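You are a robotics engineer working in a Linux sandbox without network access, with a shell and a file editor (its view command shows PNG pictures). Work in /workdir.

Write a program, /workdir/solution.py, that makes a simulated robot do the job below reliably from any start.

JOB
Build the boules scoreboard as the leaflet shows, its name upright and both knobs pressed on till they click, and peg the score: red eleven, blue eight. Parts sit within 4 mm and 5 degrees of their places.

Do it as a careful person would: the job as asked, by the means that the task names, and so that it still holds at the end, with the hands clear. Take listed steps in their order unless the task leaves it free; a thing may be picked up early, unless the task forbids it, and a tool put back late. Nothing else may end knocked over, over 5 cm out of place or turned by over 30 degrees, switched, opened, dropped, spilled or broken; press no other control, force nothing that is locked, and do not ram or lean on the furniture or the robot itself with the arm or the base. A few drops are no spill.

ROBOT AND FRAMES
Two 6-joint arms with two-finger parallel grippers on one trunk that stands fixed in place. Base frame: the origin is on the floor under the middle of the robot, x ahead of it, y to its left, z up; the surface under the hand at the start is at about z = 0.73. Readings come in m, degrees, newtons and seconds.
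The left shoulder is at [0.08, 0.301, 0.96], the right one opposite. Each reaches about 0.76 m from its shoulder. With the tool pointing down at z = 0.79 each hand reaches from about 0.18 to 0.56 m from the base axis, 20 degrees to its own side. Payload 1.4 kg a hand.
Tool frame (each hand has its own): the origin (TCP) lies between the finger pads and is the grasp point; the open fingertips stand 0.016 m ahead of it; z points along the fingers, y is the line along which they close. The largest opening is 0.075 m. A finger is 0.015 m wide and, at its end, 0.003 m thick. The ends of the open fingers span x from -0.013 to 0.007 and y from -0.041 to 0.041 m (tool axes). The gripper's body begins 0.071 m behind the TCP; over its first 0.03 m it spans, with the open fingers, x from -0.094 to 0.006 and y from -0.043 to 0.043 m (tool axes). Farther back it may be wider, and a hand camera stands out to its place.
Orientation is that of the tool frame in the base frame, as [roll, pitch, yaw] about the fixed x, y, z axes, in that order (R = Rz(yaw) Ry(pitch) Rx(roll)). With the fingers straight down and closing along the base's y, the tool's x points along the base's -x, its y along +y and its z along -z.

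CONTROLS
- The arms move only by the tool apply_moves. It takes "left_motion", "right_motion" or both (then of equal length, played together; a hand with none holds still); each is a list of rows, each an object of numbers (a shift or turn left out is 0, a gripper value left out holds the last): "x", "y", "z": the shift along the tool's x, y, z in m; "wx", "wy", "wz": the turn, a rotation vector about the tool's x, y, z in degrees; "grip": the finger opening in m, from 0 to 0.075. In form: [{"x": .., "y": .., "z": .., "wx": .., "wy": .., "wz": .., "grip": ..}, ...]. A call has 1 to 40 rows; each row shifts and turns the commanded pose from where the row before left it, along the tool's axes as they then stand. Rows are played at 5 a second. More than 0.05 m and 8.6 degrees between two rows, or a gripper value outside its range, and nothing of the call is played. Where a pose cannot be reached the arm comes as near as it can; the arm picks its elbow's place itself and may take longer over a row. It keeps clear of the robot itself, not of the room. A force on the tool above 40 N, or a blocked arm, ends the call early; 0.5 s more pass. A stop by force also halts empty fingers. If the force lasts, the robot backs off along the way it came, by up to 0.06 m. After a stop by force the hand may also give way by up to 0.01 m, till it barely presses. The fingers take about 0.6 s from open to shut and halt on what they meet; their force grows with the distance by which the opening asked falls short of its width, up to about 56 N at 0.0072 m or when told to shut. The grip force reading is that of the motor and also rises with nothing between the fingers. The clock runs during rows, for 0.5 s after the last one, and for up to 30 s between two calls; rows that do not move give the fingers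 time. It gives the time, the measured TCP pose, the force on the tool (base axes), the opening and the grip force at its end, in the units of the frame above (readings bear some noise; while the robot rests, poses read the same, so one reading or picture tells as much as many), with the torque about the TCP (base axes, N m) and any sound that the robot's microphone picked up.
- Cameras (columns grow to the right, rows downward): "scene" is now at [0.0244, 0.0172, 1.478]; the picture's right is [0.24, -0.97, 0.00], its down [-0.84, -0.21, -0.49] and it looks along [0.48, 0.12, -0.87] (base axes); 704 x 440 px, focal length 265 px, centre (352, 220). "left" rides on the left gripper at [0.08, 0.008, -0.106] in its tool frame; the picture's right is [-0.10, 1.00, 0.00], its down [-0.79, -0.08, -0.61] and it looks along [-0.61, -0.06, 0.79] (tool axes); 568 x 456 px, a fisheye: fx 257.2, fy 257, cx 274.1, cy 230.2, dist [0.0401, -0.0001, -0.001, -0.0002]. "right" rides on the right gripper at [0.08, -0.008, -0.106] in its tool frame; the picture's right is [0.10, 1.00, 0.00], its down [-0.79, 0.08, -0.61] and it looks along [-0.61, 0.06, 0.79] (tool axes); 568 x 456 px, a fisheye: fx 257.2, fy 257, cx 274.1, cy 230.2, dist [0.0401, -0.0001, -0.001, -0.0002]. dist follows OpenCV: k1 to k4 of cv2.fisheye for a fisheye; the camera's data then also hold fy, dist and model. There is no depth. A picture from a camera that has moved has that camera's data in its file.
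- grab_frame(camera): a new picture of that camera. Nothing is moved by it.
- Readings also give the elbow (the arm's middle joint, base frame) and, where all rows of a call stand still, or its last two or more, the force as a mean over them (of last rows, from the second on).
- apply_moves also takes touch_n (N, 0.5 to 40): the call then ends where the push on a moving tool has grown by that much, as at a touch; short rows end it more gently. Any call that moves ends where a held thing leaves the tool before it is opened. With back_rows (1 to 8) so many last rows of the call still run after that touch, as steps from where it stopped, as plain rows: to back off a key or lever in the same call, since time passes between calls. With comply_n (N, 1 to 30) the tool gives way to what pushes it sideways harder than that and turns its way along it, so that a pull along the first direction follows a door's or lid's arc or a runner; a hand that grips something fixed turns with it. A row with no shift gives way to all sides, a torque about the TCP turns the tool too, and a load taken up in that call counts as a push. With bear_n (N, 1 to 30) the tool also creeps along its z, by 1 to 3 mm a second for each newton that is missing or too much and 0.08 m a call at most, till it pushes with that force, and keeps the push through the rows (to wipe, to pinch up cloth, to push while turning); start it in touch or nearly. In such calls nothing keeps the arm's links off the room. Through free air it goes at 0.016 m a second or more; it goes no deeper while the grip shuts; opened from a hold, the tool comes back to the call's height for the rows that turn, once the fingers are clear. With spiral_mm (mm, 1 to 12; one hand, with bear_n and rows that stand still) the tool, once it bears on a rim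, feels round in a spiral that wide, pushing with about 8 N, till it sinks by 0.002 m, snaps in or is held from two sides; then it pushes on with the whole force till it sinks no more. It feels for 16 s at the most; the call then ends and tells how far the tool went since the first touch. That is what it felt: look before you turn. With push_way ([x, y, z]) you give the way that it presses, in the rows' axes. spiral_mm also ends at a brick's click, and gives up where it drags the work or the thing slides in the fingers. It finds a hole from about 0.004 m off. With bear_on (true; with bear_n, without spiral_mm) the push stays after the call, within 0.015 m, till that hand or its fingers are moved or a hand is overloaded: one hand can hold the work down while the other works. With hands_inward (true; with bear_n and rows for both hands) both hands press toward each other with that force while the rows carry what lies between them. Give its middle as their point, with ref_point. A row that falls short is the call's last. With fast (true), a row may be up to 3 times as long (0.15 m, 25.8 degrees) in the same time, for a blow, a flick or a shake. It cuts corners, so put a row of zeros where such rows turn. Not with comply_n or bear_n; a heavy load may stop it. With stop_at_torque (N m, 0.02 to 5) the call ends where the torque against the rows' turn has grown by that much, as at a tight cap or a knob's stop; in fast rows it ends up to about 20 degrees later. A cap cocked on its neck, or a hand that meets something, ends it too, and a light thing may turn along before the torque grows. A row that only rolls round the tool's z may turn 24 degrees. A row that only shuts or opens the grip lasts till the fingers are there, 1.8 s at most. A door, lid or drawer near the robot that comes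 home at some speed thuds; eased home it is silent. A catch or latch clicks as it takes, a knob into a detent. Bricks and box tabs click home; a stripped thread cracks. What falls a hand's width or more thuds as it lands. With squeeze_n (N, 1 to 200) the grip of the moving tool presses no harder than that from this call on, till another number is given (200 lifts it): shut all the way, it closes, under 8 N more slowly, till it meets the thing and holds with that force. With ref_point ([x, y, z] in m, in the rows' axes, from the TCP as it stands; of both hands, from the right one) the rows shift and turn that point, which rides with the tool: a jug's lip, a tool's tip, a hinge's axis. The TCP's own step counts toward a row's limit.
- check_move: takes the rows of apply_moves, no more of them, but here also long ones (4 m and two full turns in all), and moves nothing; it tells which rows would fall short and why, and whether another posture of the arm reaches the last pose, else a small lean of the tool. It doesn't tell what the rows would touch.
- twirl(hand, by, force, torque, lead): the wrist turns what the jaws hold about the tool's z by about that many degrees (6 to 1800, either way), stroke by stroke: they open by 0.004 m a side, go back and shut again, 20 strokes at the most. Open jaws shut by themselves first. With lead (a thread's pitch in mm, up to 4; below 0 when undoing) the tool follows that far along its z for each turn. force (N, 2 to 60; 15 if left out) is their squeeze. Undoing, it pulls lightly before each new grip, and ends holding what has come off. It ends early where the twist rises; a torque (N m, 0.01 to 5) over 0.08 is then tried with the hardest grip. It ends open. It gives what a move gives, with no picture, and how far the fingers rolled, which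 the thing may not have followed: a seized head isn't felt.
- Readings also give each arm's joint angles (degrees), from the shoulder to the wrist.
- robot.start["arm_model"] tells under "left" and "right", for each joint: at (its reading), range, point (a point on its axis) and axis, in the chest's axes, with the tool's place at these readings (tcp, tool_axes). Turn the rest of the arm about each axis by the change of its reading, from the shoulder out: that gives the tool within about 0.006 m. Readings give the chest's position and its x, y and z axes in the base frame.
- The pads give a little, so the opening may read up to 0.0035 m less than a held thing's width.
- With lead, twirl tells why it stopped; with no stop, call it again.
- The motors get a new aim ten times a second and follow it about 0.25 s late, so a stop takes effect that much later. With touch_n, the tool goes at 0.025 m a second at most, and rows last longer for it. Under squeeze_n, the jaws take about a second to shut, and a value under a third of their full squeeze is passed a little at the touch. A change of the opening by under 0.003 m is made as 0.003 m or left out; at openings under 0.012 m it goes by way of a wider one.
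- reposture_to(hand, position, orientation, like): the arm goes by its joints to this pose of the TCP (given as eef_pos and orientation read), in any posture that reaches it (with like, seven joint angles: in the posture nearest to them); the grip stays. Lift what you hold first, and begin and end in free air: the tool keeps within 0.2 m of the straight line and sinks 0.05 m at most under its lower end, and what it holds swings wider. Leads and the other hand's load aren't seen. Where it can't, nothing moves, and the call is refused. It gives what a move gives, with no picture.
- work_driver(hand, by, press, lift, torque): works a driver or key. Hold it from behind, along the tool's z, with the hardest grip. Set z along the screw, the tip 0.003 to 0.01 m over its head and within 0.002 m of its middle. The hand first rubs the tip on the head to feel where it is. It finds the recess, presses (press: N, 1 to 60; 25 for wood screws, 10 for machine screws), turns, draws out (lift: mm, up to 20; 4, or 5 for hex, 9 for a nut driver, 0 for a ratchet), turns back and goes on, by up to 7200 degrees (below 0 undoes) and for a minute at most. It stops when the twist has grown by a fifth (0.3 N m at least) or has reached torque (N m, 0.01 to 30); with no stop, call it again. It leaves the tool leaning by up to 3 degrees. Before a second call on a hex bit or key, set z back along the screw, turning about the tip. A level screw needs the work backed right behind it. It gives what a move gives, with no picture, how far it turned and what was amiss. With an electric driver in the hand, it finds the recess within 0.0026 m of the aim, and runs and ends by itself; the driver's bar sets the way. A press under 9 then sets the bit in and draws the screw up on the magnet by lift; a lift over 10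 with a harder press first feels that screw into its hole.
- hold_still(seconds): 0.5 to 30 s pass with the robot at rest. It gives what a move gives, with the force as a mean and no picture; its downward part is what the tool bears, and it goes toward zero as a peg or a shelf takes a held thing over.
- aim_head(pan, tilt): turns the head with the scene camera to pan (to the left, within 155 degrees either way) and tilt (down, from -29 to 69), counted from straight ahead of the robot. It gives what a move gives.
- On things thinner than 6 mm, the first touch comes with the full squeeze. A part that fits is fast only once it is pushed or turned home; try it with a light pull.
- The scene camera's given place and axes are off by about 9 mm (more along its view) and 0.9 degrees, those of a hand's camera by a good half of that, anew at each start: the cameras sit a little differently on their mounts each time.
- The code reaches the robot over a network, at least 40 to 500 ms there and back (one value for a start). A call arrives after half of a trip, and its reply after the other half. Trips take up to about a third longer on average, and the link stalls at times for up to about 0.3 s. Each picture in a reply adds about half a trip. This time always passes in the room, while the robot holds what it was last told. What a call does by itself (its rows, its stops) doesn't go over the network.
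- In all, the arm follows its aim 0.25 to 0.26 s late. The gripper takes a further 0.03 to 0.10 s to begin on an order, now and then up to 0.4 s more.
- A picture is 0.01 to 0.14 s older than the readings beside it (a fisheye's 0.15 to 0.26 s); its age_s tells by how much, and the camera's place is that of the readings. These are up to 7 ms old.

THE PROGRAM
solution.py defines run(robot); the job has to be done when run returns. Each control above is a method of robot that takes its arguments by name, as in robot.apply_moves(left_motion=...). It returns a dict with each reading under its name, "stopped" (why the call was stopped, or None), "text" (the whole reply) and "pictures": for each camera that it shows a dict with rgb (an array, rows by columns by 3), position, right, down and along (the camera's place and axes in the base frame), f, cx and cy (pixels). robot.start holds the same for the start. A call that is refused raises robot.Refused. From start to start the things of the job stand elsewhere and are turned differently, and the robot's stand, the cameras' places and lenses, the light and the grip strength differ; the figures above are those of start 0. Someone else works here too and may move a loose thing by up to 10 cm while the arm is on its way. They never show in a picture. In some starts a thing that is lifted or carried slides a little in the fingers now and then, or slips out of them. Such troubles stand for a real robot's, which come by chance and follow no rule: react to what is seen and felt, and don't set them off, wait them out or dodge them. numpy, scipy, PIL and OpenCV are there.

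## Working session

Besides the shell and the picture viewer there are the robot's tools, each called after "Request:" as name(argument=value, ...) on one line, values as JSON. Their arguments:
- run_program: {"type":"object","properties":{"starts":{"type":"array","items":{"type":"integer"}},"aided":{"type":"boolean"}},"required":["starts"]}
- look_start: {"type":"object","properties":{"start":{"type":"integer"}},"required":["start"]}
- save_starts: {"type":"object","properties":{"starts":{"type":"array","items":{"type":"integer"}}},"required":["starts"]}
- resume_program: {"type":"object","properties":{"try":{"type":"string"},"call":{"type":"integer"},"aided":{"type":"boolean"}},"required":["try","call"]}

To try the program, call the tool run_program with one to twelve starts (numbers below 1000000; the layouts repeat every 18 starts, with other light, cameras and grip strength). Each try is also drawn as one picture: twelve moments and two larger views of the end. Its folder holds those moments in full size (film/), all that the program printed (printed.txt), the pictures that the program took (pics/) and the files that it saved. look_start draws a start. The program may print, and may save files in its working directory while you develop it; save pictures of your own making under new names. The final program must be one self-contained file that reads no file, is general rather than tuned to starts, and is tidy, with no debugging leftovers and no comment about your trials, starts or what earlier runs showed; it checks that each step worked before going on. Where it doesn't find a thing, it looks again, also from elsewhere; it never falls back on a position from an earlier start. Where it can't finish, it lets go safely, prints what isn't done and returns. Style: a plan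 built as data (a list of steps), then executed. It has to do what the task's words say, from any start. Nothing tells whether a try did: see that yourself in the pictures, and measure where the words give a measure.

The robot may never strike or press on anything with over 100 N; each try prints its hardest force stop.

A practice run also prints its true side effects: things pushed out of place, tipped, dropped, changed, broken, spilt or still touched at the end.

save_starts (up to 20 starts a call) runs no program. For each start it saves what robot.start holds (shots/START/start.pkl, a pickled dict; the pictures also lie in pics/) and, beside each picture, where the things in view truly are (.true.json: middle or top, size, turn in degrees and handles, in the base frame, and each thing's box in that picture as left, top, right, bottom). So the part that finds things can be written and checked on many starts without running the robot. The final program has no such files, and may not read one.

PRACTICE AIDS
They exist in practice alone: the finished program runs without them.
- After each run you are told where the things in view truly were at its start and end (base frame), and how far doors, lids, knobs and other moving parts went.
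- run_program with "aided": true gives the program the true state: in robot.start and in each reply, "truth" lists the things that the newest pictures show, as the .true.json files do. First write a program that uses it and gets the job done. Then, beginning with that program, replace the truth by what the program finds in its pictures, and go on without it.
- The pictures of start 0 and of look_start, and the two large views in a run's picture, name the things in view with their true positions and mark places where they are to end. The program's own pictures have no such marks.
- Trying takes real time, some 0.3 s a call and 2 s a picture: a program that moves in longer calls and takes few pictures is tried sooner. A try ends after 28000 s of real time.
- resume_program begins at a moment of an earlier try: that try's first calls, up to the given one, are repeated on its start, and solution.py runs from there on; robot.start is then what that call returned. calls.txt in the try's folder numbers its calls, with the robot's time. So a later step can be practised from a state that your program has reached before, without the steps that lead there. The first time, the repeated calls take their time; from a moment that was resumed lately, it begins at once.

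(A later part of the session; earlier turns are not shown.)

Request:
run_program(starts=[72,73,74,75,76,77,78,79,80,81,83,89], aided=true)

```text
start 72: the program ran to its end; ended at 1695 s after 624 calls; force stops 0; side effects: none; picture: runs/019_start72/film.png
truly, at the start (base frame, m): scoreboard foot middle [0.452, 0.267, 0.745], turned 91.0 degrees; red score post middle [0.372, 0.524, 0.739], turned -99.0 degrees; score peg middle [0.278, 0.112, 0.737], turned -126.0 degrees; blue score post middle [0.426, 0.436, 0.739], turned -96.0 degrees; score peg middle [0.31, -0.054, 0.737], turned -114.0 degrees; slate middle [0.571, 0.006, 0.816], turned -54.0 degrees; chalk stick middle [0.622, -0.064, 0.766], turned -54.0 degrees; jack ball middle [0.654, -0.108, 0.767], turned -54.0 degrees; name bar middle [0.305, 0.24, 0.742], turned -72.0 degrees; ball knob middle [0.431, 0.071, 0.747], turned 139.0 degrees; ball knob middle [0.357, 0.089, 0.747], turned 139.0 degrees; scoreboard leaflet middle [0.672, 0.378, 0.863], turned -86.0 degrees
truly, at the end (base frame, m): scoreboard foot middle [0.421, -0.001, 0.745], turned -89.0 degrees; red score post middle [0.442, 0.061, 0.846], turned -89.0 degrees; score peg middle [0.433, -0.057, 0.855], turned -83.0 degrees; blue score post middle [0.443, -0.063, 0.846], turned -89.0 degrees; score peg middle [0.431, 0.053, 0.876], turned -92.0 degrees; slate middle [0.443, -0.002, 0.836], turned -89.0 degrees; chalk stick middle [0.396, -0.026, 0.767], turned -59.0 degrees; jack ball middle [0.394, 0.023, 0.771], turned -60.0 degrees; name bar middle [0.443, -0.001, 0.933], turned -89.0 degrees; ball knob middle [0.442, 0.064, 0.962], turned 169.0 degrees; ball knob middle [0.443, -0.066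, 0.962], turned 81.0 degrees
peg blue 8: the second peg isn't home
The board is built and the score is pegged.

start 73: the program ran to its end; ended at 1507 s after 580 calls; force stops 0; side effects: none; picture: runs/019_start73/film.png
truly, at the start (base frame, m): scoreboard foot middle [0.491, 0.198, 0.745], turned 176.0 degrees; red score post middle [0.492, 0.458, 0.739], turned -90.0 degrees; score peg middle [0.33, -0.094, 0.737], turned -55.0 degrees; blue score post middle [0.426, 0.358, 0.739], turned -97.0 degrees; score peg middle [0.403, -0.03, 0.737], turned -103.0 degrees; slate middle [0.489, 0.002, 0.816], turned -71.0 degrees; chalk stick middle [0.517, -0.08, 0.766], turned -71.0 degrees; jack ball middle [0.534, -0.131, 0.767], turned -71.0 degrees; name bar middle [0.316, 0.121, 0.742], turned 101.0 degrees; ball knob middle [0.446, 0.099, 0.747], turned 117.0 degrees; ball knob middle [0.463, -0.2, 0.747], turned 147.0 degrees
truly, at the end (base frame, m): scoreboard foot middle [0.498, 0.283, 0.745], turned -130.0 degrees; red score post middle [0.555, 0.316, 0.846], turned -130.0 degrees; score peg middle [0.542, 0.318, 0.876], turned -128.0 degrees; blue score post middle [0.476, 0.221, 0.846], turned -130.0 degrees; score peg middle [0.473, 0.233, 0.856], turned -126.0 degrees; slate middle [0.515, 0.268, 0.836], turned 51.0 degrees; chalk stick middle [0.462, 0.28, 0.767], turned -39.0 degrees; jack ball middle [0.494, 0.319, 0.771], turned 6.0 degrees; name bar middle [0.516, 0.269, 0.933], turned -129.0 degrees; ball knob middle [0.557, 0.319, 0.962], turned 123.0 degrees; ball knob middle [0.474, 0.219, 0.962], turned -165.0 degrees
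The board is built and the score is pegged.

start 74: the program ran to its end; ended at 1505 s after 587 calls; force stops 0; side effects: none; picture: runs/019_start74/film.png
truly, at the start (base frame, m): scoreboard foot middle [0.412, 0.149, 0.745], turned -94.0 degrees; red score post middle [0.504, 0.474, 0.739], turned -101.0 degrees; score peg middle [0.328, -0.08, 0.737], turned -84.0 degrees; blue score post middle [0.36, 0.351, 0.739], turned -110.0 degrees; score peg middle [0.393, -0.162, 0.737], turned -110.0 degrees; slate middle [0.489, -0.061, 0.816], turned -88.0 degrees; chalk stick middle [0.492, -0.148, 0.766], turned -88.0 degrees; jack ball middle [0.493, -0.202, 0.767], turned -88.0 degrees; name bar middle [0.282, 0.174, 0.742], turned 108.0 degrees; ball knob middle [0.532, 0.06, 0.747], turned -18.0 degrees; ball knob middle [0.421, -0.028, 0.747], turned -78.0 degrees; slate holder middle [0.491, -0.116, 0.743], turned -88.0 degrees; scoreboard leaflet middle [0.715, 0.088, 0.863], turned -94.0 degrees
truly, at the end (base frame, m): scoreboard foot middle [0.461, 0.226, 0.745], turned -149.0 degrees; red score post middle [0.526, 0.24, 0.846], turned -149.0 degrees; score peg middle [0.515, 0.245, 0.876], turned -147.0 degrees; blue score post middle [0.419, 0.175, 0.846], turned -149.0 degrees; score peg middle [0.42, 0.188, 0.856], turned -146.0 degrees; slate middle [0.474, 0.208, 0.836], turned 31.0 degrees; chalk stick middle [0.426, 0.236, 0.767], turned -74.0 degrees; jack ball middle [0.469, 0.262, 0.771], turned -3.0 degrees; name bar middle [0.473, 0.207, 0.933], turned -149.0 degrees; ball knob middle [0.528, 0.241, 0.962], turned -3.0 degrees; ball knob middle [0.417, 0.174, 0.962], turned -46.0 degrees
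peg blue 8: the second peg isn't home
The board is built and the score is pegged.

start 75: the program ran to its end; ended at 1567 s after 631 calls; force stops 0; side effects: none; picture: runs/019_start75/film.png
truly, at the start (base frame, m): scoreboard foot middle [0.574, 0.059, 0.745], turned 41.0 degrees; red score post middle [0.461, 0.385, 0.739], turned -86.0 degrees; score peg middle [0.516, -0.09, 0.737], turned -116.0 degrees; blue score post middle [0.523, 0.3, 0.739], turned -92.0 degrees; score peg middle [0.372, -0.087, 0.737], turned -54.0 degrees; slate middle [0.644, -0.141, 0.816], turned -60.0 degrees; chalk stick middle [0.687, -0.217, 0.766], turned -60.0 degrees; jack ball middle [0.713, -0.264, 0.767], turned -60.0 degrees; name bar middle [0.386, 0.153, 0.742], turned -113.0 degrees; ball knob middle [0.521, -0.309, 0.747], turned 171.0 degrees; ball knob middle [0.509, -0.202, 0.747], turned 39.0 degrees
truly, at the end (base frame, m): scoreboard foot middle [0.468, 0.025, 0.745], turned -80.0 degrees; red score post middle [0.479, 0.09, 0.846], turned -80.0 degrees; score peg middle [0.47, 0.081, 0.877], turned -85.0 degrees; blue score post middle [0.5, -0.033, 0.846], turned -80.0 degrees; score peg middle [0.489, -0.028, 0.856], turned -77.0 degrees; slate middle [0.489, 0.03, 0.836], turned -81.0 degrees; chalk stick middle [0.446, -0.004, 0.767], turned -35.0 degrees; jack ball middle [0.438, 0.045, 0.771], turned -37.0 degrees; name bar middle [0.49, 0.029, 0.933], turned -80.0 degrees; ball knob middle [0.479, 0.093, 0.962], turned -136.0 degrees; ball knob middle [0.501, -0.036, 0.962], turned 56.0 degrees
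press the right knob on till it clicks: stopped in row 6 (right hand): the held thing left the tool; the commanded pose is now the measured one
press the right knob on till it clicks: the second knob slipped out
The board is built and the score is pegged.

start 76: the program ran to its end; ended at 1832 s after 646 calls; force stops 0; side effects: none; picture: runs/019_start76/film.png
truly, at the start (base frame, m): scoreboard foot middle [0.422, 0.125, 0.745], turned -103.0 degrees; red score post middle [0.483, 0.415, 0.739], turned -116.0 degrees; score peg middle [0.354, -0.039, 0.737], turned -106.0 degrees; blue score post middle [0.438, 0.293, 0.739], turned -86.0 degrees; score peg middle [0.242, -0.122, 0.737], turned -69.0 degrees; slate middle [0.495, -0.077, 0.816], turned -87.0 degrees; chalk stick middle [0.5, -0.164, 0.766], turned -87.0 degrees; jack ball middle [0.503, -0.217, 0.767], turned -87.0 degrees; name bar middle [0.242, 0.002, 0.742], turned 49.0 degrees; ball knob middle [0.365, -0.235, 0.747], turned 69.0 degrees; ball knob middle [0.206, -0.192, 0.747], turned 73.0 degrees; slate holder middle [0.498, -0.132, 0.743], turned -87.0 degrees; scoreboard leaflet middle [0.671, 0.075, 0.863], turned -87.0 degrees
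truly, at the end (base frame, m): scoreboard foot middle [0.39, 0.142, 0.745], turned -150.0 degrees; red score post middle [0.455, 0.153, 0.846], turned -151.0 degrees; score peg middle [0.353, 0.344, 0.737], turned -173.0 degrees; blue score post middle [0.347, 0.092, 0.846], turned -150.0 degrees; score peg middle [0.242, -0.122, 0.737], turned -69.0 degrees; slate middle [0.4, 0.122, 0.836], turned -151.0 degrees; chalk stick middle [0.355, 0.152, 0.767], turned -90.0 degrees; jack ball middle [0.399, 0.177, 0.771], turned -24.0 degrees; name bar middle [0.401, 0.123, 0.933], turned 30.0 degrees; ball knob middle [0.457, 0.155, 0.962], turned 129.0 degrees; ball knob middle [0.344, 0.09, 0.962], turned -90.0 degrees
press the right knob on till it clicks: out of reach
press the right knob on till it clicks: out of reach
press the right knob on till it clicks: out of reach
press the right knob on till it clicks: out of reach
lay the jack on its ring: something stops the fingers before the jack
peg red 11: out of reach
peg red 11: out of reach
peg red 11: out of reach
peg red 11: out of reach
peg red 11: something stops the fingers before the first peg
peg red 11: something stops the fingers before the first peg
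peg red 11: something stops the fingers before the first peg
peg red 11: something stops the fingers before the first peg
Not done: peg red 11; peg blue 8; look the board over

start 77: the program ran to its end; ended at 1367 s after 566 calls; force stops 0; side effects: none; picture: runs/019_start77/film.png
truly, at the start (base frame, m): scoreboard foot middle [0.416, 0.458, 0.745], turned -42.0 degrees; red score post middle [0.125, 0.656, 0.739], turned -71.0 degrees; score peg middle [0.41, 0.17, 0.737], turned -16.0 degrees; blue score post middle [0.201, 0.553, 0.739], turned -54.0 degrees; score peg middle [0.418, 0.098, 0.737], turned -10.0 degrees; slate middle [0.559, 0.304, 0.816], turned -45.0 degrees; chalk stick middle [0.62, 0.242, 0.766], turned -45.0 degrees; jack ball middle [0.658, 0.204, 0.767], turned -45.0 degrees; name bar middle [0.348, 0.295, 0.742], turned -66.0 degrees; ball knob middle [0.456, 0.226, 0.747], turned 141.0 degrees; ball knob middle [0.656, 0.482, 0.747], turned -155.0 degrees; scoreboard leaflet middle [0.458, 0.701, 0.863], turned -46.0 degrees; slate holder middle [0.598, 0.265, 0.743], turned -45.0 degrees
truly, at the end (base frame, m): scoreboard foot middle [0.357, 0.447, 0.745], turned -10.0 degrees; red score post middle [0.3, 0.48, 0.846], turned -10.0 degrees; score peg middle [0.414, 0.449, 0.856], turned -10.0 degrees; blue score post middle [0.422, 0.458, 0.846], turned -10.0 degrees; score peg middle [0.305, 0.468, 0.876], turned -8.0 degrees; slate middle [0.36, 0.469, 0.836], turned -10.0 degrees; chalk stick middle [0.377, 0.417, 0.767], turned 4.0 degrees; jack ball middle [0.328, 0.426, 0.771], turned -177.0 degrees; name bar middle [0.362, 0.469, 0.933], turned -10.0 degrees; ball knob middle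 [0.297, 0.481, 0.962], turned 173.0 degrees; ball knob middle [0.425, 0.458, 0.962], turned -149.0 degrees; scoreboard leaflet middle [0.458, 0.701, 0.863], turned -46.0 degrees
The board is built and the score is pegged.

start 78: the program ran to its end; ended at 1678 s after 629 calls; force stops 1, the hardest at 40 N; side effects: none; picture: runs/019_start78/film.png
truly, at the start (base frame, m): scoreboard foot middle [0.419, 0.119, 0.745], turned 139.0 degrees; red score post middle [0.336, 0.374, 0.739], turned -98.0 degrees; score peg middle [0.25, -0.105, 0.737], turned -76.0 degrees; blue score post middle [0.379, 0.285, 0.739], turned -90.0 degrees; score peg middle [0.211, -0.156, 0.737], turned -127.0 degrees; slate middle [0.516, -0.145, 0.816], turned -107.0 degrees; chalk stick middle [0.49, -0.228, 0.766], turned -107.0 degrees; jack ball middle [0.474, -0.279, 0.767], turned -107.0 degrees; name bar middle [0.347, -0.158, 0.742], turned -65.0 degrees; ball knob middle [0.509, -0.352, 0.747], turned -132.0 degrees; ball knob middle [0.198, 0.162, 0.747], turned 0.0 degrees; scoreboard leaflet middle [0.672, 0.183, 0.863], turned -91.0 degrees; slate holder middle [0.5, -0.197, 0.743], turned -107.0 degrees
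truly, at the end (base frame, m): scoreboard foot middle [0.429, 0.046, 0.745], turned -121.0 degrees; red score post middle [0.479, 0.088, 0.846], turned -121.0 degrees; score peg middle [0.466, 0.088, 0.876], turned -116.0 degrees; blue score post middle [0.416, -0.019, 0.846], turned -121.0 degrees; score peg middle [0.411, -0.007, 0.855], turned -118.0 degrees; slate middle [0.447, 0.034, 0.836], turned -120.0 degrees; chalk stick middle [0.394, 0.038, 0.767], turned -120.0 degrees; jack ball middle [0.419, 0.081, 0.771], turned -117.0 degrees; name bar middle [0.448, 0.035, 0.933], turned -120.0 degrees; ball knob middle [0.481, 0.091, 0.962], turned -56.0 degrees; ball knob middle [0.415, -0.021, 0.962], turned -2.0 degrees
lay the foot ready: something stops the fingers before the foot
lay the foot ready: stopped in row 5 (right hand): the force on the tool passed its limit at 40 N (the readings are from after the stop); the commanded pose is now the measured one
lay the foot ready: something stops the fingers before the foot
The board is built and the score is pegged.

start 79: the program ran to its end; ended at 1569 s after 627 calls; force stops 0; side effects: none; picture: runs/019_start79/film.png
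truly, at the start (base frame, m): scoreboard foot middle [0.534, 0.159, 0.745], turned -64.0 degrees; red score post middle [0.455, 0.409, 0.739], turned -88.0 degrees; score peg middle [0.448, -0.032, 0.737], turned -99.0 degrees; blue score post middle [0.535, 0.328, 0.739], turned -86.0 degrees; score peg middle [0.439, -0.075, 0.737], turned -70.0 degrees; slate middle [0.672, -0.098, 0.816], turned -114.0 degrees; chalk stick middle [0.637, -0.177, 0.766], turned -114.0 degrees; jack ball middle [0.615, -0.227, 0.767], turned -114.0 degrees; name bar middle [0.368, 0.112, 0.742], turned -78.0 degrees; ball knob middle [0.432, -0.209, 0.747], turned -107.0 degrees; ball knob middle [0.481, -0.201, 0.747], turned -7.0 degrees
truly, at the end (base frame, m): scoreboard foot middle [0.475, -0.026, 0.745], turned -109.0 degrees; red score post middle [0.516, 0.025, 0.846], turned -109.0 degrees; score peg middle [0.468, -0.081, 0.855], turned -101.0 degrees; blue score post middle [0.475, -0.091, 0.846], turned -109.0 degrees; score peg middle [0.503, 0.022, 0.876], turned -106.0 degrees; slate middle [0.496, -0.032, 0.836], turned -109.0 degrees; chalk stick middle [0.441, -0.041, 0.767], turned -139.0 degrees; jack ball middle [0.458, 0.006, 0.771], turned 47.0 degrees; name bar middle [0.496, -0.033, 0.933], turned 71.0 degrees; ball knob middle [0.474, -0.094, 0.962], turned -97.0 degrees; ball knob middle [0.517, 0.028, 0.962], turned 5.0 degrees
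stand the chalk in its hole: the chalk isn't where it was
The board is built and the score is pegged.

start 80: the program ran to its end; ended at 1564 s after 579 calls; force stops 0; side effects: none; picture: runs/019_start80/film.png
truly, at the start (base frame, m): scoreboard foot middle [0.442, 0.182, 0.745], turned 75.0 degrees; red score post middle [0.389, 0.49, 0.739], turned -85.0 degrees; score peg middle [0.333, 0.03, 0.737], turned -92.0 degrees; blue score post middle [0.402, 0.397, 0.739], turned -91.0 degrees; score peg middle [0.205, -0.065, 0.737], turned -58.0 degrees; slate middle [0.547, -0.043, 0.816], turned -116.0 degrees; chalk stick middle [0.509, -0.121, 0.766], turned -116.0 degrees; jack ball middle [0.485, -0.17, 0.767], turned -116.0 degrees; name bar middle [0.272, 0.131, 0.742], turned -90.0 degrees; ball knob middle [0.214, 0.191, 0.747], turned 154.0 degrees; ball knob middle [0.372, -0.199, 0.747], turned 115.0 degrees; slate holder middle [0.523, -0.093, 0.743], turned -116.0 degrees; scoreboard leaflet middle [0.645, 0.26, 0.863], turned -92.0 degrees
truly, at the end (base frame, m): scoreboard foot middle [0.386, 0.051, 0.745], turned -110.0 degrees; red score post middle [0.428, 0.101, 0.846], turned -110.0 degrees; score peg middle [0.416, 0.099, 0.876], turned -108.0 degrees; blue score post middle [0.386, -0.015, 0.846], turned -110.0 degrees; score peg middle [0.205, -0.065, 0.737], turned -58.0 degrees; slate middle [0.407, 0.045, 0.836], turned -110.0 degrees; chalk stick middle [0.354, 0.036, 0.767], turned -79.0 degrees; jack ball middle [0.37, 0.083, 0.771], turned -139.0 degrees; name bar middle [0.408, 0.043, 0.933], turned -110.0 degrees; ball knob middle [0.384, -0.018, 0.962], turned 121.0 degrees; ball knob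 middle [0.429, 0.104, 0.962], turned 138.0 degrees
peg blue 8: no grip takes the second peg to its place
peg blue 8: no grip takes the second peg to its place
peg blue 8: no grip takes the second peg to its place
peg blue 8: no grip takes the second peg to its place
peg blue 8: no grip takes the second peg to its place
peg blue 8: no grip takes the second peg to its place
peg blue 8: no grip takes the second peg to its place
peg blue 8: no grip takes the second peg to its place
Not done: peg blue 8; look the board over

start 81: the program ran to its end; ended at 1825 s after 616 calls; force stops 0; side effects: none; picture: runs/019_start81/film.png
truly, at the start (base frame, m): scoreboard foot middle [0.382, 0.001, 0.745], turned -91.0 degrees; red score post middle [0.387, 0.334, 0.739], turned -95.0 degrees; score peg middle [0.261, -0.171, 0.737], turned -89.0 degrees; blue score post middle [0.334, 0.249, 0.739], turned -86.0 degrees; score peg middle [0.255, -0.212, 0.737], turned -88.0 degrees; slate middle [0.547, -0.216, 0.816], turned -119.0 degrees; chalk stick middle [0.505, -0.292, 0.766], turned -119.0 degrees; jack ball middle [0.479, -0.339, 0.767], turned -119.0 degrees; name bar middle [0.43, 0.18, 0.742], turned 174.0 degrees; ball knob middle [0.239, -0.119, 0.747], turned -152.0 degrees; ball knob middle [0.32, -0.188, 0.747], turned 132.0 degrees; slate holder middle [0.52, -0.264, 0.743], turned -119.0 degrees; scoreboard leaflet middle [0.667, 0.203, 0.863], turned -88.0 degrees
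truly, at the end (base frame, m): scoreboard foot middle [0.397, 0.0, 0.745], turned -140.0 degrees; red score post middle [0.459, 0.022, 0.846], turned -140.0 degrees; score peg middle [0.446, 0.026, 0.876], turned -140.0 degrees; blue score post middle [0.363, -0.057, 0.846], turned -140.0 degrees; score peg middle [0.362, -0.044, 0.855], turned -139.0 degrees; slate middle [0.41, -0.019, 0.836], turned -140.0 degrees; chalk stick middle [0.362, 0.004, 0.767], turned -156.0 degrees; jack ball middle [0.4, 0.036, 0.771], turned 33.0 degrees; name bar middle [0.412, -0.018, 0.933], turned -140.0 degrees; ball knob middle [0.361, -0.059, 0.962], turned 171.0 degrees; ball knob middle [0.461, 0.024, 0.962], turned 161.0 degrees
peg red 11: the first peg isn't home
The board is built and the score is pegged.

start 83: the program ran to its end; ended at 1565 s after 606 calls; force stops 0; side effects: none; picture: runs/019_start83/film.png
truly, at the start (base frame, m): scoreboard foot middle [0.537, 0.209, 0.745], turned -111.0 degrees; red score post middle [0.44, 0.488, 0.739], turned -99.0 degrees; score peg middle [0.357, 0.066, 0.737], turned -121.0 degrees; blue score post middle [0.444, 0.389, 0.739], turned -84.0 degrees; score peg middle [0.387, -0.111, 0.737], turned -61.0 degrees; slate middle [0.557, -0.043, 0.816], turned -101.0 degrees; chalk stick middle [0.539, -0.128, 0.766], turned -101.0 degrees; jack ball middle [0.528, -0.181, 0.767], turned -101.0 degrees; name bar middle [0.408, 0.067, 0.742], turned 91.0 degrees; ball knob middle [0.691, 0.012, 0.747], turned -165.0 degrees; ball knob middle [0.386, 0.216, 0.747], turned 154.0 degrees; slate holder middle [0.546, -0.097, 0.743], turned -101.0 degrees
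truly, at the end (base frame, m): scoreboard foot middle [0.416, -0.03, 0.745], turned -90.0 degrees; red score post middle [0.438, 0.032, 0.846], turned -90.0 degrees; score peg middle [0.428, 0.025, 0.877], turned -94.0 degrees; blue score post middle [0.438, -0.092, 0.846], turned -90.0 degrees; score peg middle [0.427, -0.086, 0.856], turned -85.0 degrees; slate middle [0.438, -0.032, 0.836], turned -90.0 degrees; chalk stick middle [0.39, -0.055, 0.767], turned -120.0 degrees; jack ball middle [0.39, -0.005, 0.771], turned -122.0 degrees; name bar middle [0.438, -0.03, 0.933], turned 89.0 degrees; ball knob middle [0.438, 0.035, 0.962], turned -161.0 degrees; ball knob middle [0.438, -0.095, 0.962], turned 152.0 degrees
The board is built and the score is pegged.

start 89: the program ran to its end; ended at 1448 s after 592 calls; force stops 0; side effects: none; picture: runs/019_start89/film.png
truly, at the start (base frame, m): scoreboard foot middle [0.494, 0.115, 0.745], turned 101.0 degrees; red score post middle [0.402, 0.391, 0.739], turned -71.0 degrees; score peg middle [0.323, -0.134, 0.737], turned -117.0 degrees; blue score post middle [0.414, 0.286, 0.739], turned -94.0 degrees; score peg middle [0.251, -0.202, 0.737], turned -118.0 degrees; slate middle [0.482, -0.173, 0.816], turned -99.0 degrees; chalk stick middle [0.468, -0.259, 0.766], turned -99.0 degrees; jack ball middle [0.459, -0.313, 0.767], turned -99.0 degrees; name bar middle [0.376, 0.008, 0.742], turned -83.0 degrees; ball knob middle [0.581, -0.154, 0.747], turned -10.0 degrees; ball knob middle [0.253, -0.035, 0.747], turned -105.0 degrees; slate holder middle [0.473, -0.228, 0.743], turned -99.0 degrees
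truly, at the end (base frame, m): scoreboard foot middle [0.438, 0.019, 0.745], turned -131.0 degrees; red score post middle [0.495, 0.051, 0.846], turned -131.0 degrees; score peg middle [0.41, -0.03, 0.855], turned -129.0 degrees; blue score post middle [0.414, -0.042, 0.846], turned -131.0 degrees; score peg middle [0.483, 0.053, 0.877], turned -132.0 degrees; slate middle [0.453, 0.003, 0.836], turned -131.0 degrees; chalk stick middle [0.401, 0.017, 0.767], turned -116.0 degrees; jack ball middle [0.435, 0.055, 0.771], turned 64.0 degrees; name bar middle [0.454, 0.005, 0.933], turned -131.0 degrees; ball knob middle [0.412, -0.045, 0.962], turned 14.0 degrees; ball knob middle [0.497, 0.053, 0.962], turned -42.0 degrees
stand the chalk in its hole: the chalk isn't where it was
The board is built and the score is pegged.
```

```bash
cd /workdir; cat dev/f dev/tr; grep -n "site\|clear_site\| place \|bring\|!\|REPLY" runs/019_start80/trace.txt | cut -c1-170 | head -70
```

```text
#!/bin/bash
# f start from to keep
r=$(basename $(ls -d /workdir/runs/*_start$1 | tail -1))
L=1 /workdir/dev/tr $r $2 $3 | grep -v "! bring\|! place\|! play\|^[0-9]* place\|^[0-9]* bring\|push" | python -c "
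import sys,re
keep='$4'.split(',')
for l in sys.stdin:
    if ' look ' in l: l=re.sub(r' ([a-z]{4}) [0-9!/]+',lambda m:m.group(0) if m.group(1) in keep else '',l)
    print(re.sub(' trim .*','',l.rstrip())[:${W:-130}])"
#!/bin/bash
# tr run from to ; L=1 keeps the fit lists
awk -v a=${2:-0} -v b=${3:-99999} '($1+0>=a && $1+0<=b)' /workdir/runs/$1/trace.txt | grep -v 'joints allow' | grep -v 'REPLY None ..stops so far' | sed -E 's/^ *([0-9]+) +[0-9]+ +[0-9]+ +/\1 /; s/\[ +/[/g; s/([0-9.]) +/\1 /g; s/ +\]/]/g; s/-0\. /0 /g; s/\. / /g; s/\.\]/]/g; s/glide miss/gl/; s/settle ([0-9]) miss/se\1/' | if [ -z "$L" ]; then sed -E '/ look /s/ [a-z]{4} [0-9!/]+//g; s/ trim .*//'; else cat; fi | cut -c1-${W:-200}
24:  21   54  365  site [0.4  0.05] -110.0
25:  21   54  365  clear_site
26:  21   54  365   place first peg aside=True
27:  21   54  365    bring first peg True
48:  48  152  487  place foot
49:  48  152  487   bring foot False
72:  78  233  589  place red post
73:  78  233  589   bring red post False
117: 130  376  797  place blue post
118: 130  376  797   bring blue post False
149: 173  500  957  clear_site
150: 173  500  957   place name bar aside=True
151: 173  500  957    bring name bar True
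174: 202  571 1029  place slate
175: 202  571 1029   bring slate False
191: 224  619 1080     look left,right foot 90/80 rpos 92/92 bpos 83 hold 92 nbar 61 slat 84/94! leaf 83/66 skno 56 slate off [ -6.36   1.13 189.51] rot [-0.44  3.52 -0.4
211: 249  674 1165      look left,right foot 84/81 rpos 92/82 bpos 81/90 hold 89 nbar 65 slat 58!/85 leaf 83/75 skno 57 slate off [ 0.03  0.1  -0.15] rot [-1.71 -0.36 -1.
212: 249  674 1165  place name bar
213: 249  674 1165   bring name bar False
245: 291  778 1271  place first knob
246: 291  778 1271   bring first knob False
275: 331  880 1386       REPLY None ['heard: snap']
283: 337  887 1395  place second knob
284: 337  887 1395   bring second knob False
334: 403 1074 1641       REPLY None ['heard: snap']
342: 409 1080 1655  place chalk
343: 409 1080 1655   bring chalk False
372: 446 1179 1768  place jack
373: 446 1179 1768   bring jack False
400: 482 1282 1893  place first peg
401: 482 1282 1893   bring first peg False
434: 526 1411 2082  place second peg
435: 526 1411 2082   bring second peg False
436: 526 1411 2086    ! bring NoGrip('no grip takes the second peg to its place')
438: 526 1411 2086   ! place NoGrip('no grip takes the second peg to its place')
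444: 533 1434 2108  place second peg
445: 533 1434 2108   bring second peg False
446: 533 1434 2111    ! bring NoGrip('no grip takes the second peg to its place')
448: 533 1434 2111   ! place NoGrip('no grip takes the second peg to its place')
454: 540 1454 2132  place second peg
455: 540 1454 2132   bring second peg False
456: 540 1454 2134    ! bring NoGrip('no grip takes the second peg to its place')
458: 540 1454 2134   ! place NoGrip('no grip takes the second peg to its place')
464: 546 1471 2153  place second peg
465: 546 1471 2153   bring second peg False
466: 546 1471 2155    ! bring NoGrip('no grip takes the second peg to its place')
468: 546 1471 2155   ! place NoGrip('no grip takes the second peg to its place')
474: 552 1486 2173  place second peg
475: 552 1486 2173   bring second peg False
476: 552 1486 2175    ! bring NoGrip('no grip takes the second peg to its place')
478: 552 1486 2175   ! place NoGrip('no grip takes the second peg to its place')
484: 558 1500 2193  place second peg
485: 558 1500 2193   bring second peg False
486: 558 1500 2195    ! bring NoGrip('no grip takes the second peg to its place')
488: 558 1500 2195   ! place NoGrip('no grip takes the second peg to its place')
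494: 564 1515 2214  place second peg
495: 564 1515 2214   bring second peg False
496: 564 1515 2216    ! bring NoGrip('no grip takes the second peg to its place')
498: 564 1515 2216   ! place NoGrip('no grip takes the second peg to its place')
504: 570 1528 2231  place second peg
505: 570 1528 2231   bring second peg False
506: 570 1528 2233    ! bring NoGrip('no grip takes the second peg to its place')
508: 570 1528 2233   ! place NoGrip('no grip takes the second peg to its place')
```

```bash
cd /workdir; grep -n "site\|clear_site\| take \| put \|insert\|  ! \|REPLY" runs/019_start76/trace.txt | cut -c1-200 | tail -75
```

```text
321: 381 1038 1493      ! settle Trouble('out of reach')
322: 381 1038 1493     ! take Trouble('out of reach')
323: 381 1038 1493    ! bring Trouble('out of reach')
324: 381 1038 1493   ! place Trouble('out of reach')
327: 381 1038 1493    take second knob left grip [ 0. -2. 21.] z[ 0.    0.34 -0.94]
329: 383 1041 1495      REPLY None ["left hand out of reach, approached as far as the arm can: row 1 (row 1: the arm would meet the robot's body; short by 0.02 m and 1.0 degrees)"]
330: 383 1041 1495      ! play Trouble('out of reach')
331: 383 1041 1495     ! take Trouble('out of reach')
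332: 383 1041 1495    ! bring Trouble('out of reach')
333: 383 1041 1495   ! place Trouble('out of reach')
336: 383 1041 1495    take second knob left grip [ 0. -2. 21.] z[ 0.    0.34 -0.94]
338: 385 1043 1497      REPLY None ["left hand out of reach, approached as far as the arm can: row 1 (row 1: the arm would meet the robot's body; short by 0.019 m and 1.0 degrees)"]
339: 385 1043 1497      ! play Trouble('out of reach')
340: 385 1043 1497     ! take Trouble('out of reach')
341: 385 1043 1497    ! bring Trouble('out of reach')
342: 385 1043 1497   ! place Trouble('out of reach')
345: 385 1043 1508    take second knob right grip [ 0. -1. 21.] z[ 0.    0.64 -0.77]
346: 386 1055 1516      REPLY None ["left hand out of reach, approached as far as the arm can: row 1 (row 1: the arm would meet the robot's body; short by 0.014 m and 2.0 degrees)"]
347: 386 1055 1516      ! play Trouble('out of reach')
348: 386 1055 1516     ! take Trouble('out of reach')
349: 386 1055 1516    ! bring Trouble('out of reach')
350: 386 1055 1516   ! place Trouble('out of reach')
353: 386 1055 1518    take second knob left grip [ 0. -2. 26.] z[ 0.    0.34 -0.94]
365: 405 1108 1565    insert second knob short 0 strength 22
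380: 428 1182 1669       REPLY None ['heard: snap']
390: 434 1189 1682    take chalk left grip [ 0. -3. 47.] z[ 0.    0.77 -0.64]
403: 456 1258 1731    insert chalk short 0 strength 15
423: 484 1348 1859    take jack left grip [0. 0. 8.] z[ 0.  0. -1.]
434: 504 1420 1919     ! take Trouble('something stops the fingers before the jack')
435: 504 1420 1919    ! bring Trouble('something stops the fingers before the jack')
436: 504 1420 1919   ! place Trouble('something stops the fingers before the jack')
439: 504 1420 1920    take jack left grip [0. 0. 8.] z[ 0.  0. -1.]
452: 521 1456 1953    insert jack short 0 strength 16
470: 547 1546 2072    take first peg left grip [  0.  10. -19.] z[ 0.   -0.64  0.77]
472: 552 1575 2093      REPLY None ["left hand out of reach, approached as far as the arm can: row 20 (row 20: the arm would meet the robot's body; short by 0.003 m and 0.0 degrees)"]
473: 552 1575 2093      ! play Trouble('out of reach')
474: 552 1575 2093     ! take Trouble('out of reach')
475: 552 1575 2093    ! bring Trouble('out of reach')
476: 552 1575 2093   ! place Trouble('out of reach')
479: 552 1575 2093    take first peg left grip [  0.  10. -19.] z[ 0.   -0.64  0.77]
481: 554 1578 2095      REPLY None ["left hand out of reach, approached as far as the arm can: row 1 (row 1: the arm would meet the robot's body; short by 0.02 m and 2.0 degrees)"]
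482: 554 1578 2095      ! play Trouble('out of reach')
483: 554 1578 2095     ! take Trouble('out of reach')
484: 554 1578 2095    ! bring Trouble('out of reach')
485: 554 1578 2095   ! place Trouble('out of reach')
488: 554 1578 2097    take first peg left grip [  0.   9. -15.] z[ 0.   -0.71  0.71]
490: 556 1582 2100      REPLY None ["left hand out of reach, approached as far as the arm can: row 1 (row 1: the arm would meet the robot's body; short by 0.015 m and 3.0 degrees)"]
491: 556 1582 2100      ! play Trouble('out of reach')
492: 556 1582 2100     ! take Trouble('out of reach')
493: 556 1582 2100    ! bring Trouble('out of reach')
494: 556 1582 2100   ! place Trouble('out of reach')
497: 556 1582 2104    take first peg left grip [  0.  10. -19.] z[ 0.   -0.64  0.77]
499: 558 1587 2108      REPLY None ["left hand out of reach, approached as far as the arm can: row 1 (row 1: the arm would meet the robot's body; short by 0.02 m and 2.0 degrees)"]
500: 558 1587 2108      ! play Trouble('out of reach')
501: 558 1587 2108     ! take Trouble('out of reach')
502: 558 1587 2108    ! bring Trouble('out of reach')
503: 558 1587 2108   ! place Trouble('out of reach')
506: 558 1587 2114    take first peg left grip [ 0.  9. -8.] z[ 0. -1.  0.]
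516: 574 1631 2162    put left 
529: 591 1685 2225    take first peg left grip [  0.   7. -22.] z[ 0.   -0.77  0.64]
538: 607 1738 2260     ! take Trouble('something stops the fingers before the first peg')
539: 607 1738 2260    ! bring Trouble('something stops the fingers before the first peg')
540: 607 1738 2260   ! place Trouble('something stops the fingers before the first peg')
543: 607 1738 2261    take first peg left grip [  0.   7. -22.] z[ 0.   -0.77  0.64]
552: 618 1763 2278     ! take Trouble('something stops the fingers before the first peg')
553: 618 1763 2278    ! bring Trouble('something stops the fingers before the first peg')
554: 618 1763 2278   ! place Trouble('something stops the fingers before the first peg')
557: 618 1763 2280    take first peg left grip [  0.   7. -22.] z[ 0.   -0.77  0.64]
566: 628 1785 2295     ! take Trouble('something stops the fingers before the first peg')
567: 628 1785 2295    ! bring Trouble('something stops the fingers before the first peg')
568: 628 1785 2295   ! place Trouble('something stops the fingers before the first peg')
571: 628 1785 2296    take first peg left grip [  0.   7. -22.] z[ 0.   -0.77  0.64]
580: 643 1825 2323     ! take Trouble('something stops the fingers before the first peg')
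581: 643 1825 2323    ! bring Trouble('something stops the fingers before the first peg')
582: 643 1825 2323   ! place Trouble('something stops the fingers before the first peg')
```

```bash
cd /workdir; W=210 dev/f 76 370 406 skno,fpeg | head -50; echo; W=170 dev/f 76 484 521 jack; echo;  W=170 dev/f 76 547 620 fpeg | grep -v "out of reach')"; sed -n 30,140p dev/w.py
```

```text
370 fingers 46.0 -> 44.2 force 0
374 look left skno 84
377 se3 [4.6 2.4 -2.3] deg 0.86
379 look left skno 88
381 REPLY None ["left hand out of reach, approached as far as the arm can: row 3 (row 3: the arm would meet the robot's body; short by 0.005 m and 1.0 degrees)"]
381 ! settle Trouble('out of reach')
381 ! take Trouble('out of reach')
381 take second knob left grip [0 -2 21] z[0 0.34 -0.94]
382 fingers 46.0 -> 46.9 force 0
383 REPLY None ["left hand out of reach, approached as far as the arm can: row 1 (row 1: the arm would meet the robot's body; short by 0.02 m and 1.0 degrees)"]
383 ! take Trouble('out of reach')
383 take second knob left grip [0 -2 21] z[0 0.34 -0.94]
384 fingers 46.0 -> 46.9 force 0
385 REPLY None ["left hand out of reach, approached as far as the arm can: row 1 (row 1: the arm would meet the robot's body; short by 0.019 m and 1.0 degrees)"]
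385 ! take Trouble('out of reach')
385 take second knob right grip [0 -1 21] z[0 0.64 -0.77]
386 REPLY None ["left hand out of reach, approached as far as the arm can: row 1 (row 1: the arm would meet the robot's body; short by 0.014 m and 2.0 degrees)"]
386 ! take Trouble('out of reach')
386 take second knob left grip [0 -2 26] z[0 0.34 -0.94]
387 fingers 46.0 -> 46.9 force 0
391 look left skno 89
394 se3 [-3.1 3.2 -7.1] deg 1.05
396 search second knob True [186.6 -200.92]
396 look left skno 95
399 se3 [-2.2 -0.6 0.4] deg 0.32
400 gl [0 -0.4 1.3] deg 0.3
401 gl [-0.8 0.3 -0.3] deg 0.2
402 fingers 0.0 -> 28.2 force 59
403 gl [0.3 -0.6 -1.8] deg 0.2
405 look left
405 insert second knob short 0 strength 22

484 look left,right chalk off [0.1 -0.15 -1.4] rot [-0.03 0.31 0]
484 take jack left grip [0 0 8] z[0 0 -1]
487 fingers 46.0 -> 46.0 force 0
491 look left jack 51
494 se3 [-1.4 3.5 -5.9] deg 0.85
496 look left jack 58
499 se3 [1.3 0.6 0.2] deg 0.38
500 gl [-7 4 -10.3] deg 1.7
501 gl [-2.5 3.7 -6.5] deg 0.6
502 gl [-2.5 3.4 -7.9] deg 0.6
503 gl [-0.5 2.6 -7.9] deg 0.2
504 gl [11.1 -5.1 10.4] deg 2.8
504 ! take Trouble('something stops the fingers before the jack')
504 take jack left grip [0 0 8] z[0 0 -1]
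505 fingers 46.0 -> 46.0 force 0
507 look left jack 55
509 se2 [2.2 -2 2.6] deg 0.45
511 look left jack 53
513 se2 [1.1 0.1 -0.1] deg 0.23
514 gl [-1.1 1.2 0.9] deg 0.2
515 gl [-1.2 1.3 0.7] deg 0.1
516 gl [-1.3 1.3 -2.3] deg 0.2
517 gl [0.1 0.7 -1.9] deg 0.2
518 fingers 0.0 -> 28.7 force 21
519 gl [0.4 0.3 -6] deg 0.6
521 look left jack 71
521 insert jack short 0 strength 16

547 look left,right jack off [0.35 0.34 0.15] rot [0 0 0]
547 take first peg left grip [0 10 -19] z[0 -0.64 0.77]
550 fingers 30.0 -> 29.7 force 0
552 REPLY None ["left hand out of reach, approached as far as the arm can: row 20 (row 20: the arm would meet the robot's body; short by 0.003 m and 0.0 degrees)"]
552 take first peg left grip [0 10 -19] z[0 -0.64 0.77]
553 fingers 30.0 -> 29.7 force 0
554 REPLY None ["left hand out of reach, approached as far as the arm can: row 1 (row 1: the arm would meet the robot's body; short by 0.02 m and 2.0 degrees)"]
554 take first peg left grip [0 9 -15] z[0 -0.71 0.71]
555 fingers 30.0 -> 29.7 force 0
556 REPLY None ["left hand out of reach, approached as far as the arm can: row 1 (row 1: the arm would meet the robot's body; short by 0.015 m and 3.0 degrees)"]
556 take first peg left grip [0 10 -19] z[0 -0.64 0.77]
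557 fingers 30.0 -> 29.7 force 0
558 REPLY None ["left hand out of reach, approached as far as the arm can: row 1 (row 1: the arm would meet the robot's body; short by 0.02 m and 2.0 degrees)"]
558 take first peg left grip [0 9 -8] z[0 -1 0]
559 fingers 30.0 -> 29.7 force 0
562 look left fpeg 80
565 se3 [-3.5 2 -5.3] deg 1.20
567 look left fpeg 73
569 se2 [0 -0.7 -0.3] deg 0.09
570 gl [0.5 0.3 0] deg 0.4
571 fingers 0.0 -> 13.0 force 36
572 gl [0 -0.5 -1.2] deg 0.2
574 look left fpeg 88
574 put left
578 look left fpeg 86
581 se3 [-3.3 3.7 1.2] deg 1.63
582 gl [-3.4 3.5 2] deg 1.2
583 gl [-3.1 3.5 1.8] deg 1.2
584 gl [-2.7 2.8 2] deg 1.1
585 gl [-2.8 2.8 2.1] deg 1.0
586 relax
587 relax
587 release left
588 fingers 28.9 -> 28.8 force 0
589 gl [4.5 -2.2 -3.4] deg 0.7
591 look left fpeg 81
591 take first peg left grip [0 7 -22] z[0 -0.77 0.64]
592 fingers 30.0 -> 28.9 force 0
596 look left fpeg 72
599 se3 [-5 4.1 -3.3] deg 2.90
601 look left fpeg 82
604 se3 [-0.8 0.5 -0] deg 0.63
605 gl [-1.4 6.6 6.2] deg 0.8
606 relax
607 gl [4.2 -0.7 -0.5] deg 0.6
607 ! take Trouble('something stops the fingers before the first peg')
607 take first peg left grip [0 7 -22] z[0 -0.77 0.64]
608 fingers 30.0 -> 28.9 force 0
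610 look left fpeg 72
611 se1 [-0.2 1.9 -0.5] deg 0.35
613 look left fpeg 81
615 se2 [0 0 0.2] deg 0.18
616 gl [-0.6 6.3 7.1] deg 0.4
617 relax
618 gl [5.9 -1.9 1.6] deg 0.5
618 ! take Trouble('something stops the fingers before the first peg')
618 take first peg left grip [0 7 -22] z[0 -0.77 0.64]
619 fingers 30.0 -> 28.9 force 0
        b.known=True
    return w,P,T
def replay(i,hook):
    w,P,T=truth_world(i)
    for cam,p,r in P:
        for a in w.arms: a.read(r)
        v=View(w,w.cameras[cam],p); w.track(v); hook(w,cam,v)
    return w
def rect(v,T,xr,yr,res,step=0.02):
    xs=np.arange(xr[0],xr[1],res); ys=np.arange(yr[1],yr[0],-res)
    G=np.stack(list(np.meshgrid(xs,ys))+[np.zeros((len(ys),len(xs)))],-1)
    im=Image.fromarray(cv2.remap(v.picture.rgb,v.pixels(apply(T,G.reshape(-1,3))).reshape(len(ys),-1,2).astype(np.float32),None,cv2.INTER_CUBIC).clip(0,255).astype(np.uint8)); d=ImageDraw.Draw(im)
    for x in np.arange(np.ceil(xr[0]/step),xr[1]/step)*step:
        u=(x-xr[0])/res; d.text((u+1,0),'%d'%round(x*1000),fill=(255,0,255))
        for y in np.arange(np.ceil(yr[0]/step),yr[1]/step)*step:
            t=(yr[1]-y)/res; d.line([u-2,t,u+2,t],fill=(0,255,0)); d.line([u,t-2,u,t+2],fill=(0,255,0))
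    for y in np.arange(np.ceil(yr[0]/step),yr[1]/step)*step: d.text((0,(yr[1]-y)/res-5),'%d'%round(y*1000),fill=(255,0,255))
    return im
def ideal(i):
    w,P,T=truth_world(i)
    for arm in w.arms: arm.joints.values[:]=0; arm.tool.rel=np.eye(4); arm.joints.correct(0)
    for n in IN_HOLDER: w.things[n].known=True
    return w
STATES={}
def calls(run):
    """(n, name, kw, reply) and the last note before"""
    L=load(f'/workdir/runs/{run}/log.pkl'); out=[None]; notes={}
    for n,a,r in L[1:]:
        if n=='note': (STATES.setdefault(run,{}) if a[0]=='state' else notes)[len(out)-1]=a
        else: out.append((n,a,r))
    return L[0][2],out,notes
def joint_log(run,hand):
    st,C,_=calls(run); ch=Chain(st,hand); cmd=read_pose(st,hand); out={}
    for k,c in enumerate(C):
        if c is None or c[0] not in('apply_moves','hold_still') or 'refused' in c[2]: continue
        rows=c[1].get(hand+'_motion',[]); path=[]
        for row in rows:
            v=[row.get(n,0) for n in ('x','y','z','wx','wy','wz')]; cmd=cmd@twist(np.r_[v[:3],np.radians(v[3:])]); path.append(ch.angles(cmd))
        if c[2]['stopped'] and rows: cmd=read_pose(c[2],hand)
        out[k]=dict(order=ch.angles(cmd),q=ch.angles(read_pose(c[2],hand)),rows=len(rows),path=path,t=c[2]['clock'],F=np.r_[c[2][hand+'_force'],c[2][hand+'_moment']],ja=c[2][hand+'_joint angles'])
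    return ch,out
def pic(c):
    cam=c[1]['camera']; p=dict(c[2]['pictures'][cam]); p['rgb']=cv2.imdecode(p['rgb'],1); return p
def restore(run,k,cache={}):
    """world as after the look that ended with call k; views of that look"""
    if run not in cache: cache[run]=calls(run)
    st,C,N=cache[run]
    k=min(j for j in N if j>=k and N[j][0]=='look'); _,cams,S=N[k]
    class W0(World):
        def track(s,v): pass
    w=W0(Stub(st)); del W0.track
    last=[c[2] for c in C[1:k+1] if 'left_eef_pos' in c[2]][-1]
    for a in w.arms:
        a.read(last); a.joints.true=S['q'][a.hand]; a.tool.parent=None; a.tool.rel=S['tools'][a.hand]
    for n,c in w.cameras.items(): c.parent=None; c.rel=S['cameras'][n]
    for n,b in w.things.items(): b.parent=None; b.rel,b.known=S['things'][n][:2]
    return w,[View(w,w.cameras[c[1]['camera']],pic(c)) for c in C[k-len(cams)+1:k+1]]
def zoom(v,point,half=60,sc=4,lines=True,bodies=None):
    c=v.pixels(np.array([point]))[0]; H,W=v.picture.rgb.shape[:2]
    x=int(np.clip(c[0],half,W-half)); y=int(np.clip(c[1],half,H-half))
    return overlay(v,bodies if lines else [],sc,(x-half,y-half,x+half,y+half))
class Replay:
    class Refused(Exception): pass
    def __init__(s,st,C): s.start,s.C,s.n=st,C,0
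    def __getattr__(s,name):
        def call(**k):
            s.n+=1; c=s.C[s.n]; assert c[0]==name,(s.n,c[0],name)
            return dict(c[2],pictures={c[1]['camera']:pic(c)}) if name=='grab_frame' else c[2]
        return call
def revive(run,k,cache={}):
    """a Job as it was before the look that holds call k (or the next one); job.cams names that look's cameras"""
    if run not in cache: cache[run]=calls(run)
    st,C,N=cache[run]; SS=STATES[run]
    k=min(j for j in SS if j+1+len(SS[j][1])>=k); _,cams,S=SS[k]
    track=World.track; World.track=lambda s,v:None
    job=Job(World(Replay(st,C))); World.track=track; w=job.world; w.robot.n=k; job.cams=cams; M=w.kalman.members
    n=len(S['P']); 
    for m,d in zip(M,S['members']):
        if isinstance(m,Joints): m.values,m.way,m.q=d; m.terms=m._terms(m.q); m.correct(0.0)
        else:
            m.parent=None if d[0] is None else M[d[0]]; m.rel=d[1]
            if d[2] is not None: m.known=d[2]
    w.kalman.P=S['P'].copy(); w.whites={w.cameras[n]:v for n,v in S['whites'].items() if v is not None}
    for a,(l,b,g),gap in zip(w.arms,S['loads'],S['gaps']): a.load,a.burden,a.grip,a.gap=(w.things[l] if l else None),b,g,gap
    job.placed=set(S.get('placed',()))
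    for nm in S.get('tumbled',()): w.things[nm].tumbled=True
    if S['site'] is not None: job.table=Table(w); job.table.site=S['site']
    return job
def onward(job,run):
    """moves a revived job on to its next look; False at the end"""
    w=job.world; r=w.robot; SS=STATES[run]; later=[j for j in SS if j>=r.n]
    if not later: return False
    k=min(later); _,job.cams,S=SS[k]; M=w.kalman.members; ev=list(S['events'])
    while True:
        while ev and ev[0][0]<=r.n:
            _,name,par,rel,cov=ev.pop(0); w.things[name].settle(None if par is None else M[par],rel,cov)
        if r.n>=k: break
        r.n+=1; rep=r.C[r.n][2]
        if 'left_eef_pos' in rep:
            for a in w.arms: a.read(rep)
    for m,d in zip(M,S['members']):
        if isinstance(m,Body): m.known=d[2]
    for a,(l,b,g) in zip(w.arms,S['loads']): a.load,a.burden,a.grip=(w.things[l] if l else None),b,g
    return True
def verbose():
    f=World._follow
    def g(s,v,b):
        n=len(b.fits); P=b.pose; c=v.camera.pose; f(s,v,b)
        if len(b.fits)>n:
            t=b.fits[-1]; print('  %-11s q %.2f len %3.0f surprise %4.1f shift'%(b.name,t.quality,t.length,t.surprise),(P[:3,:3]@t.shift[:3]*1e3).round(1),np.degrees(P[:3,:3]@t.shift[3:]).round(1),'cam moved',((v.camera.pose-c)[:3,3]*1e3).round(1))
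    World._follow=g
```

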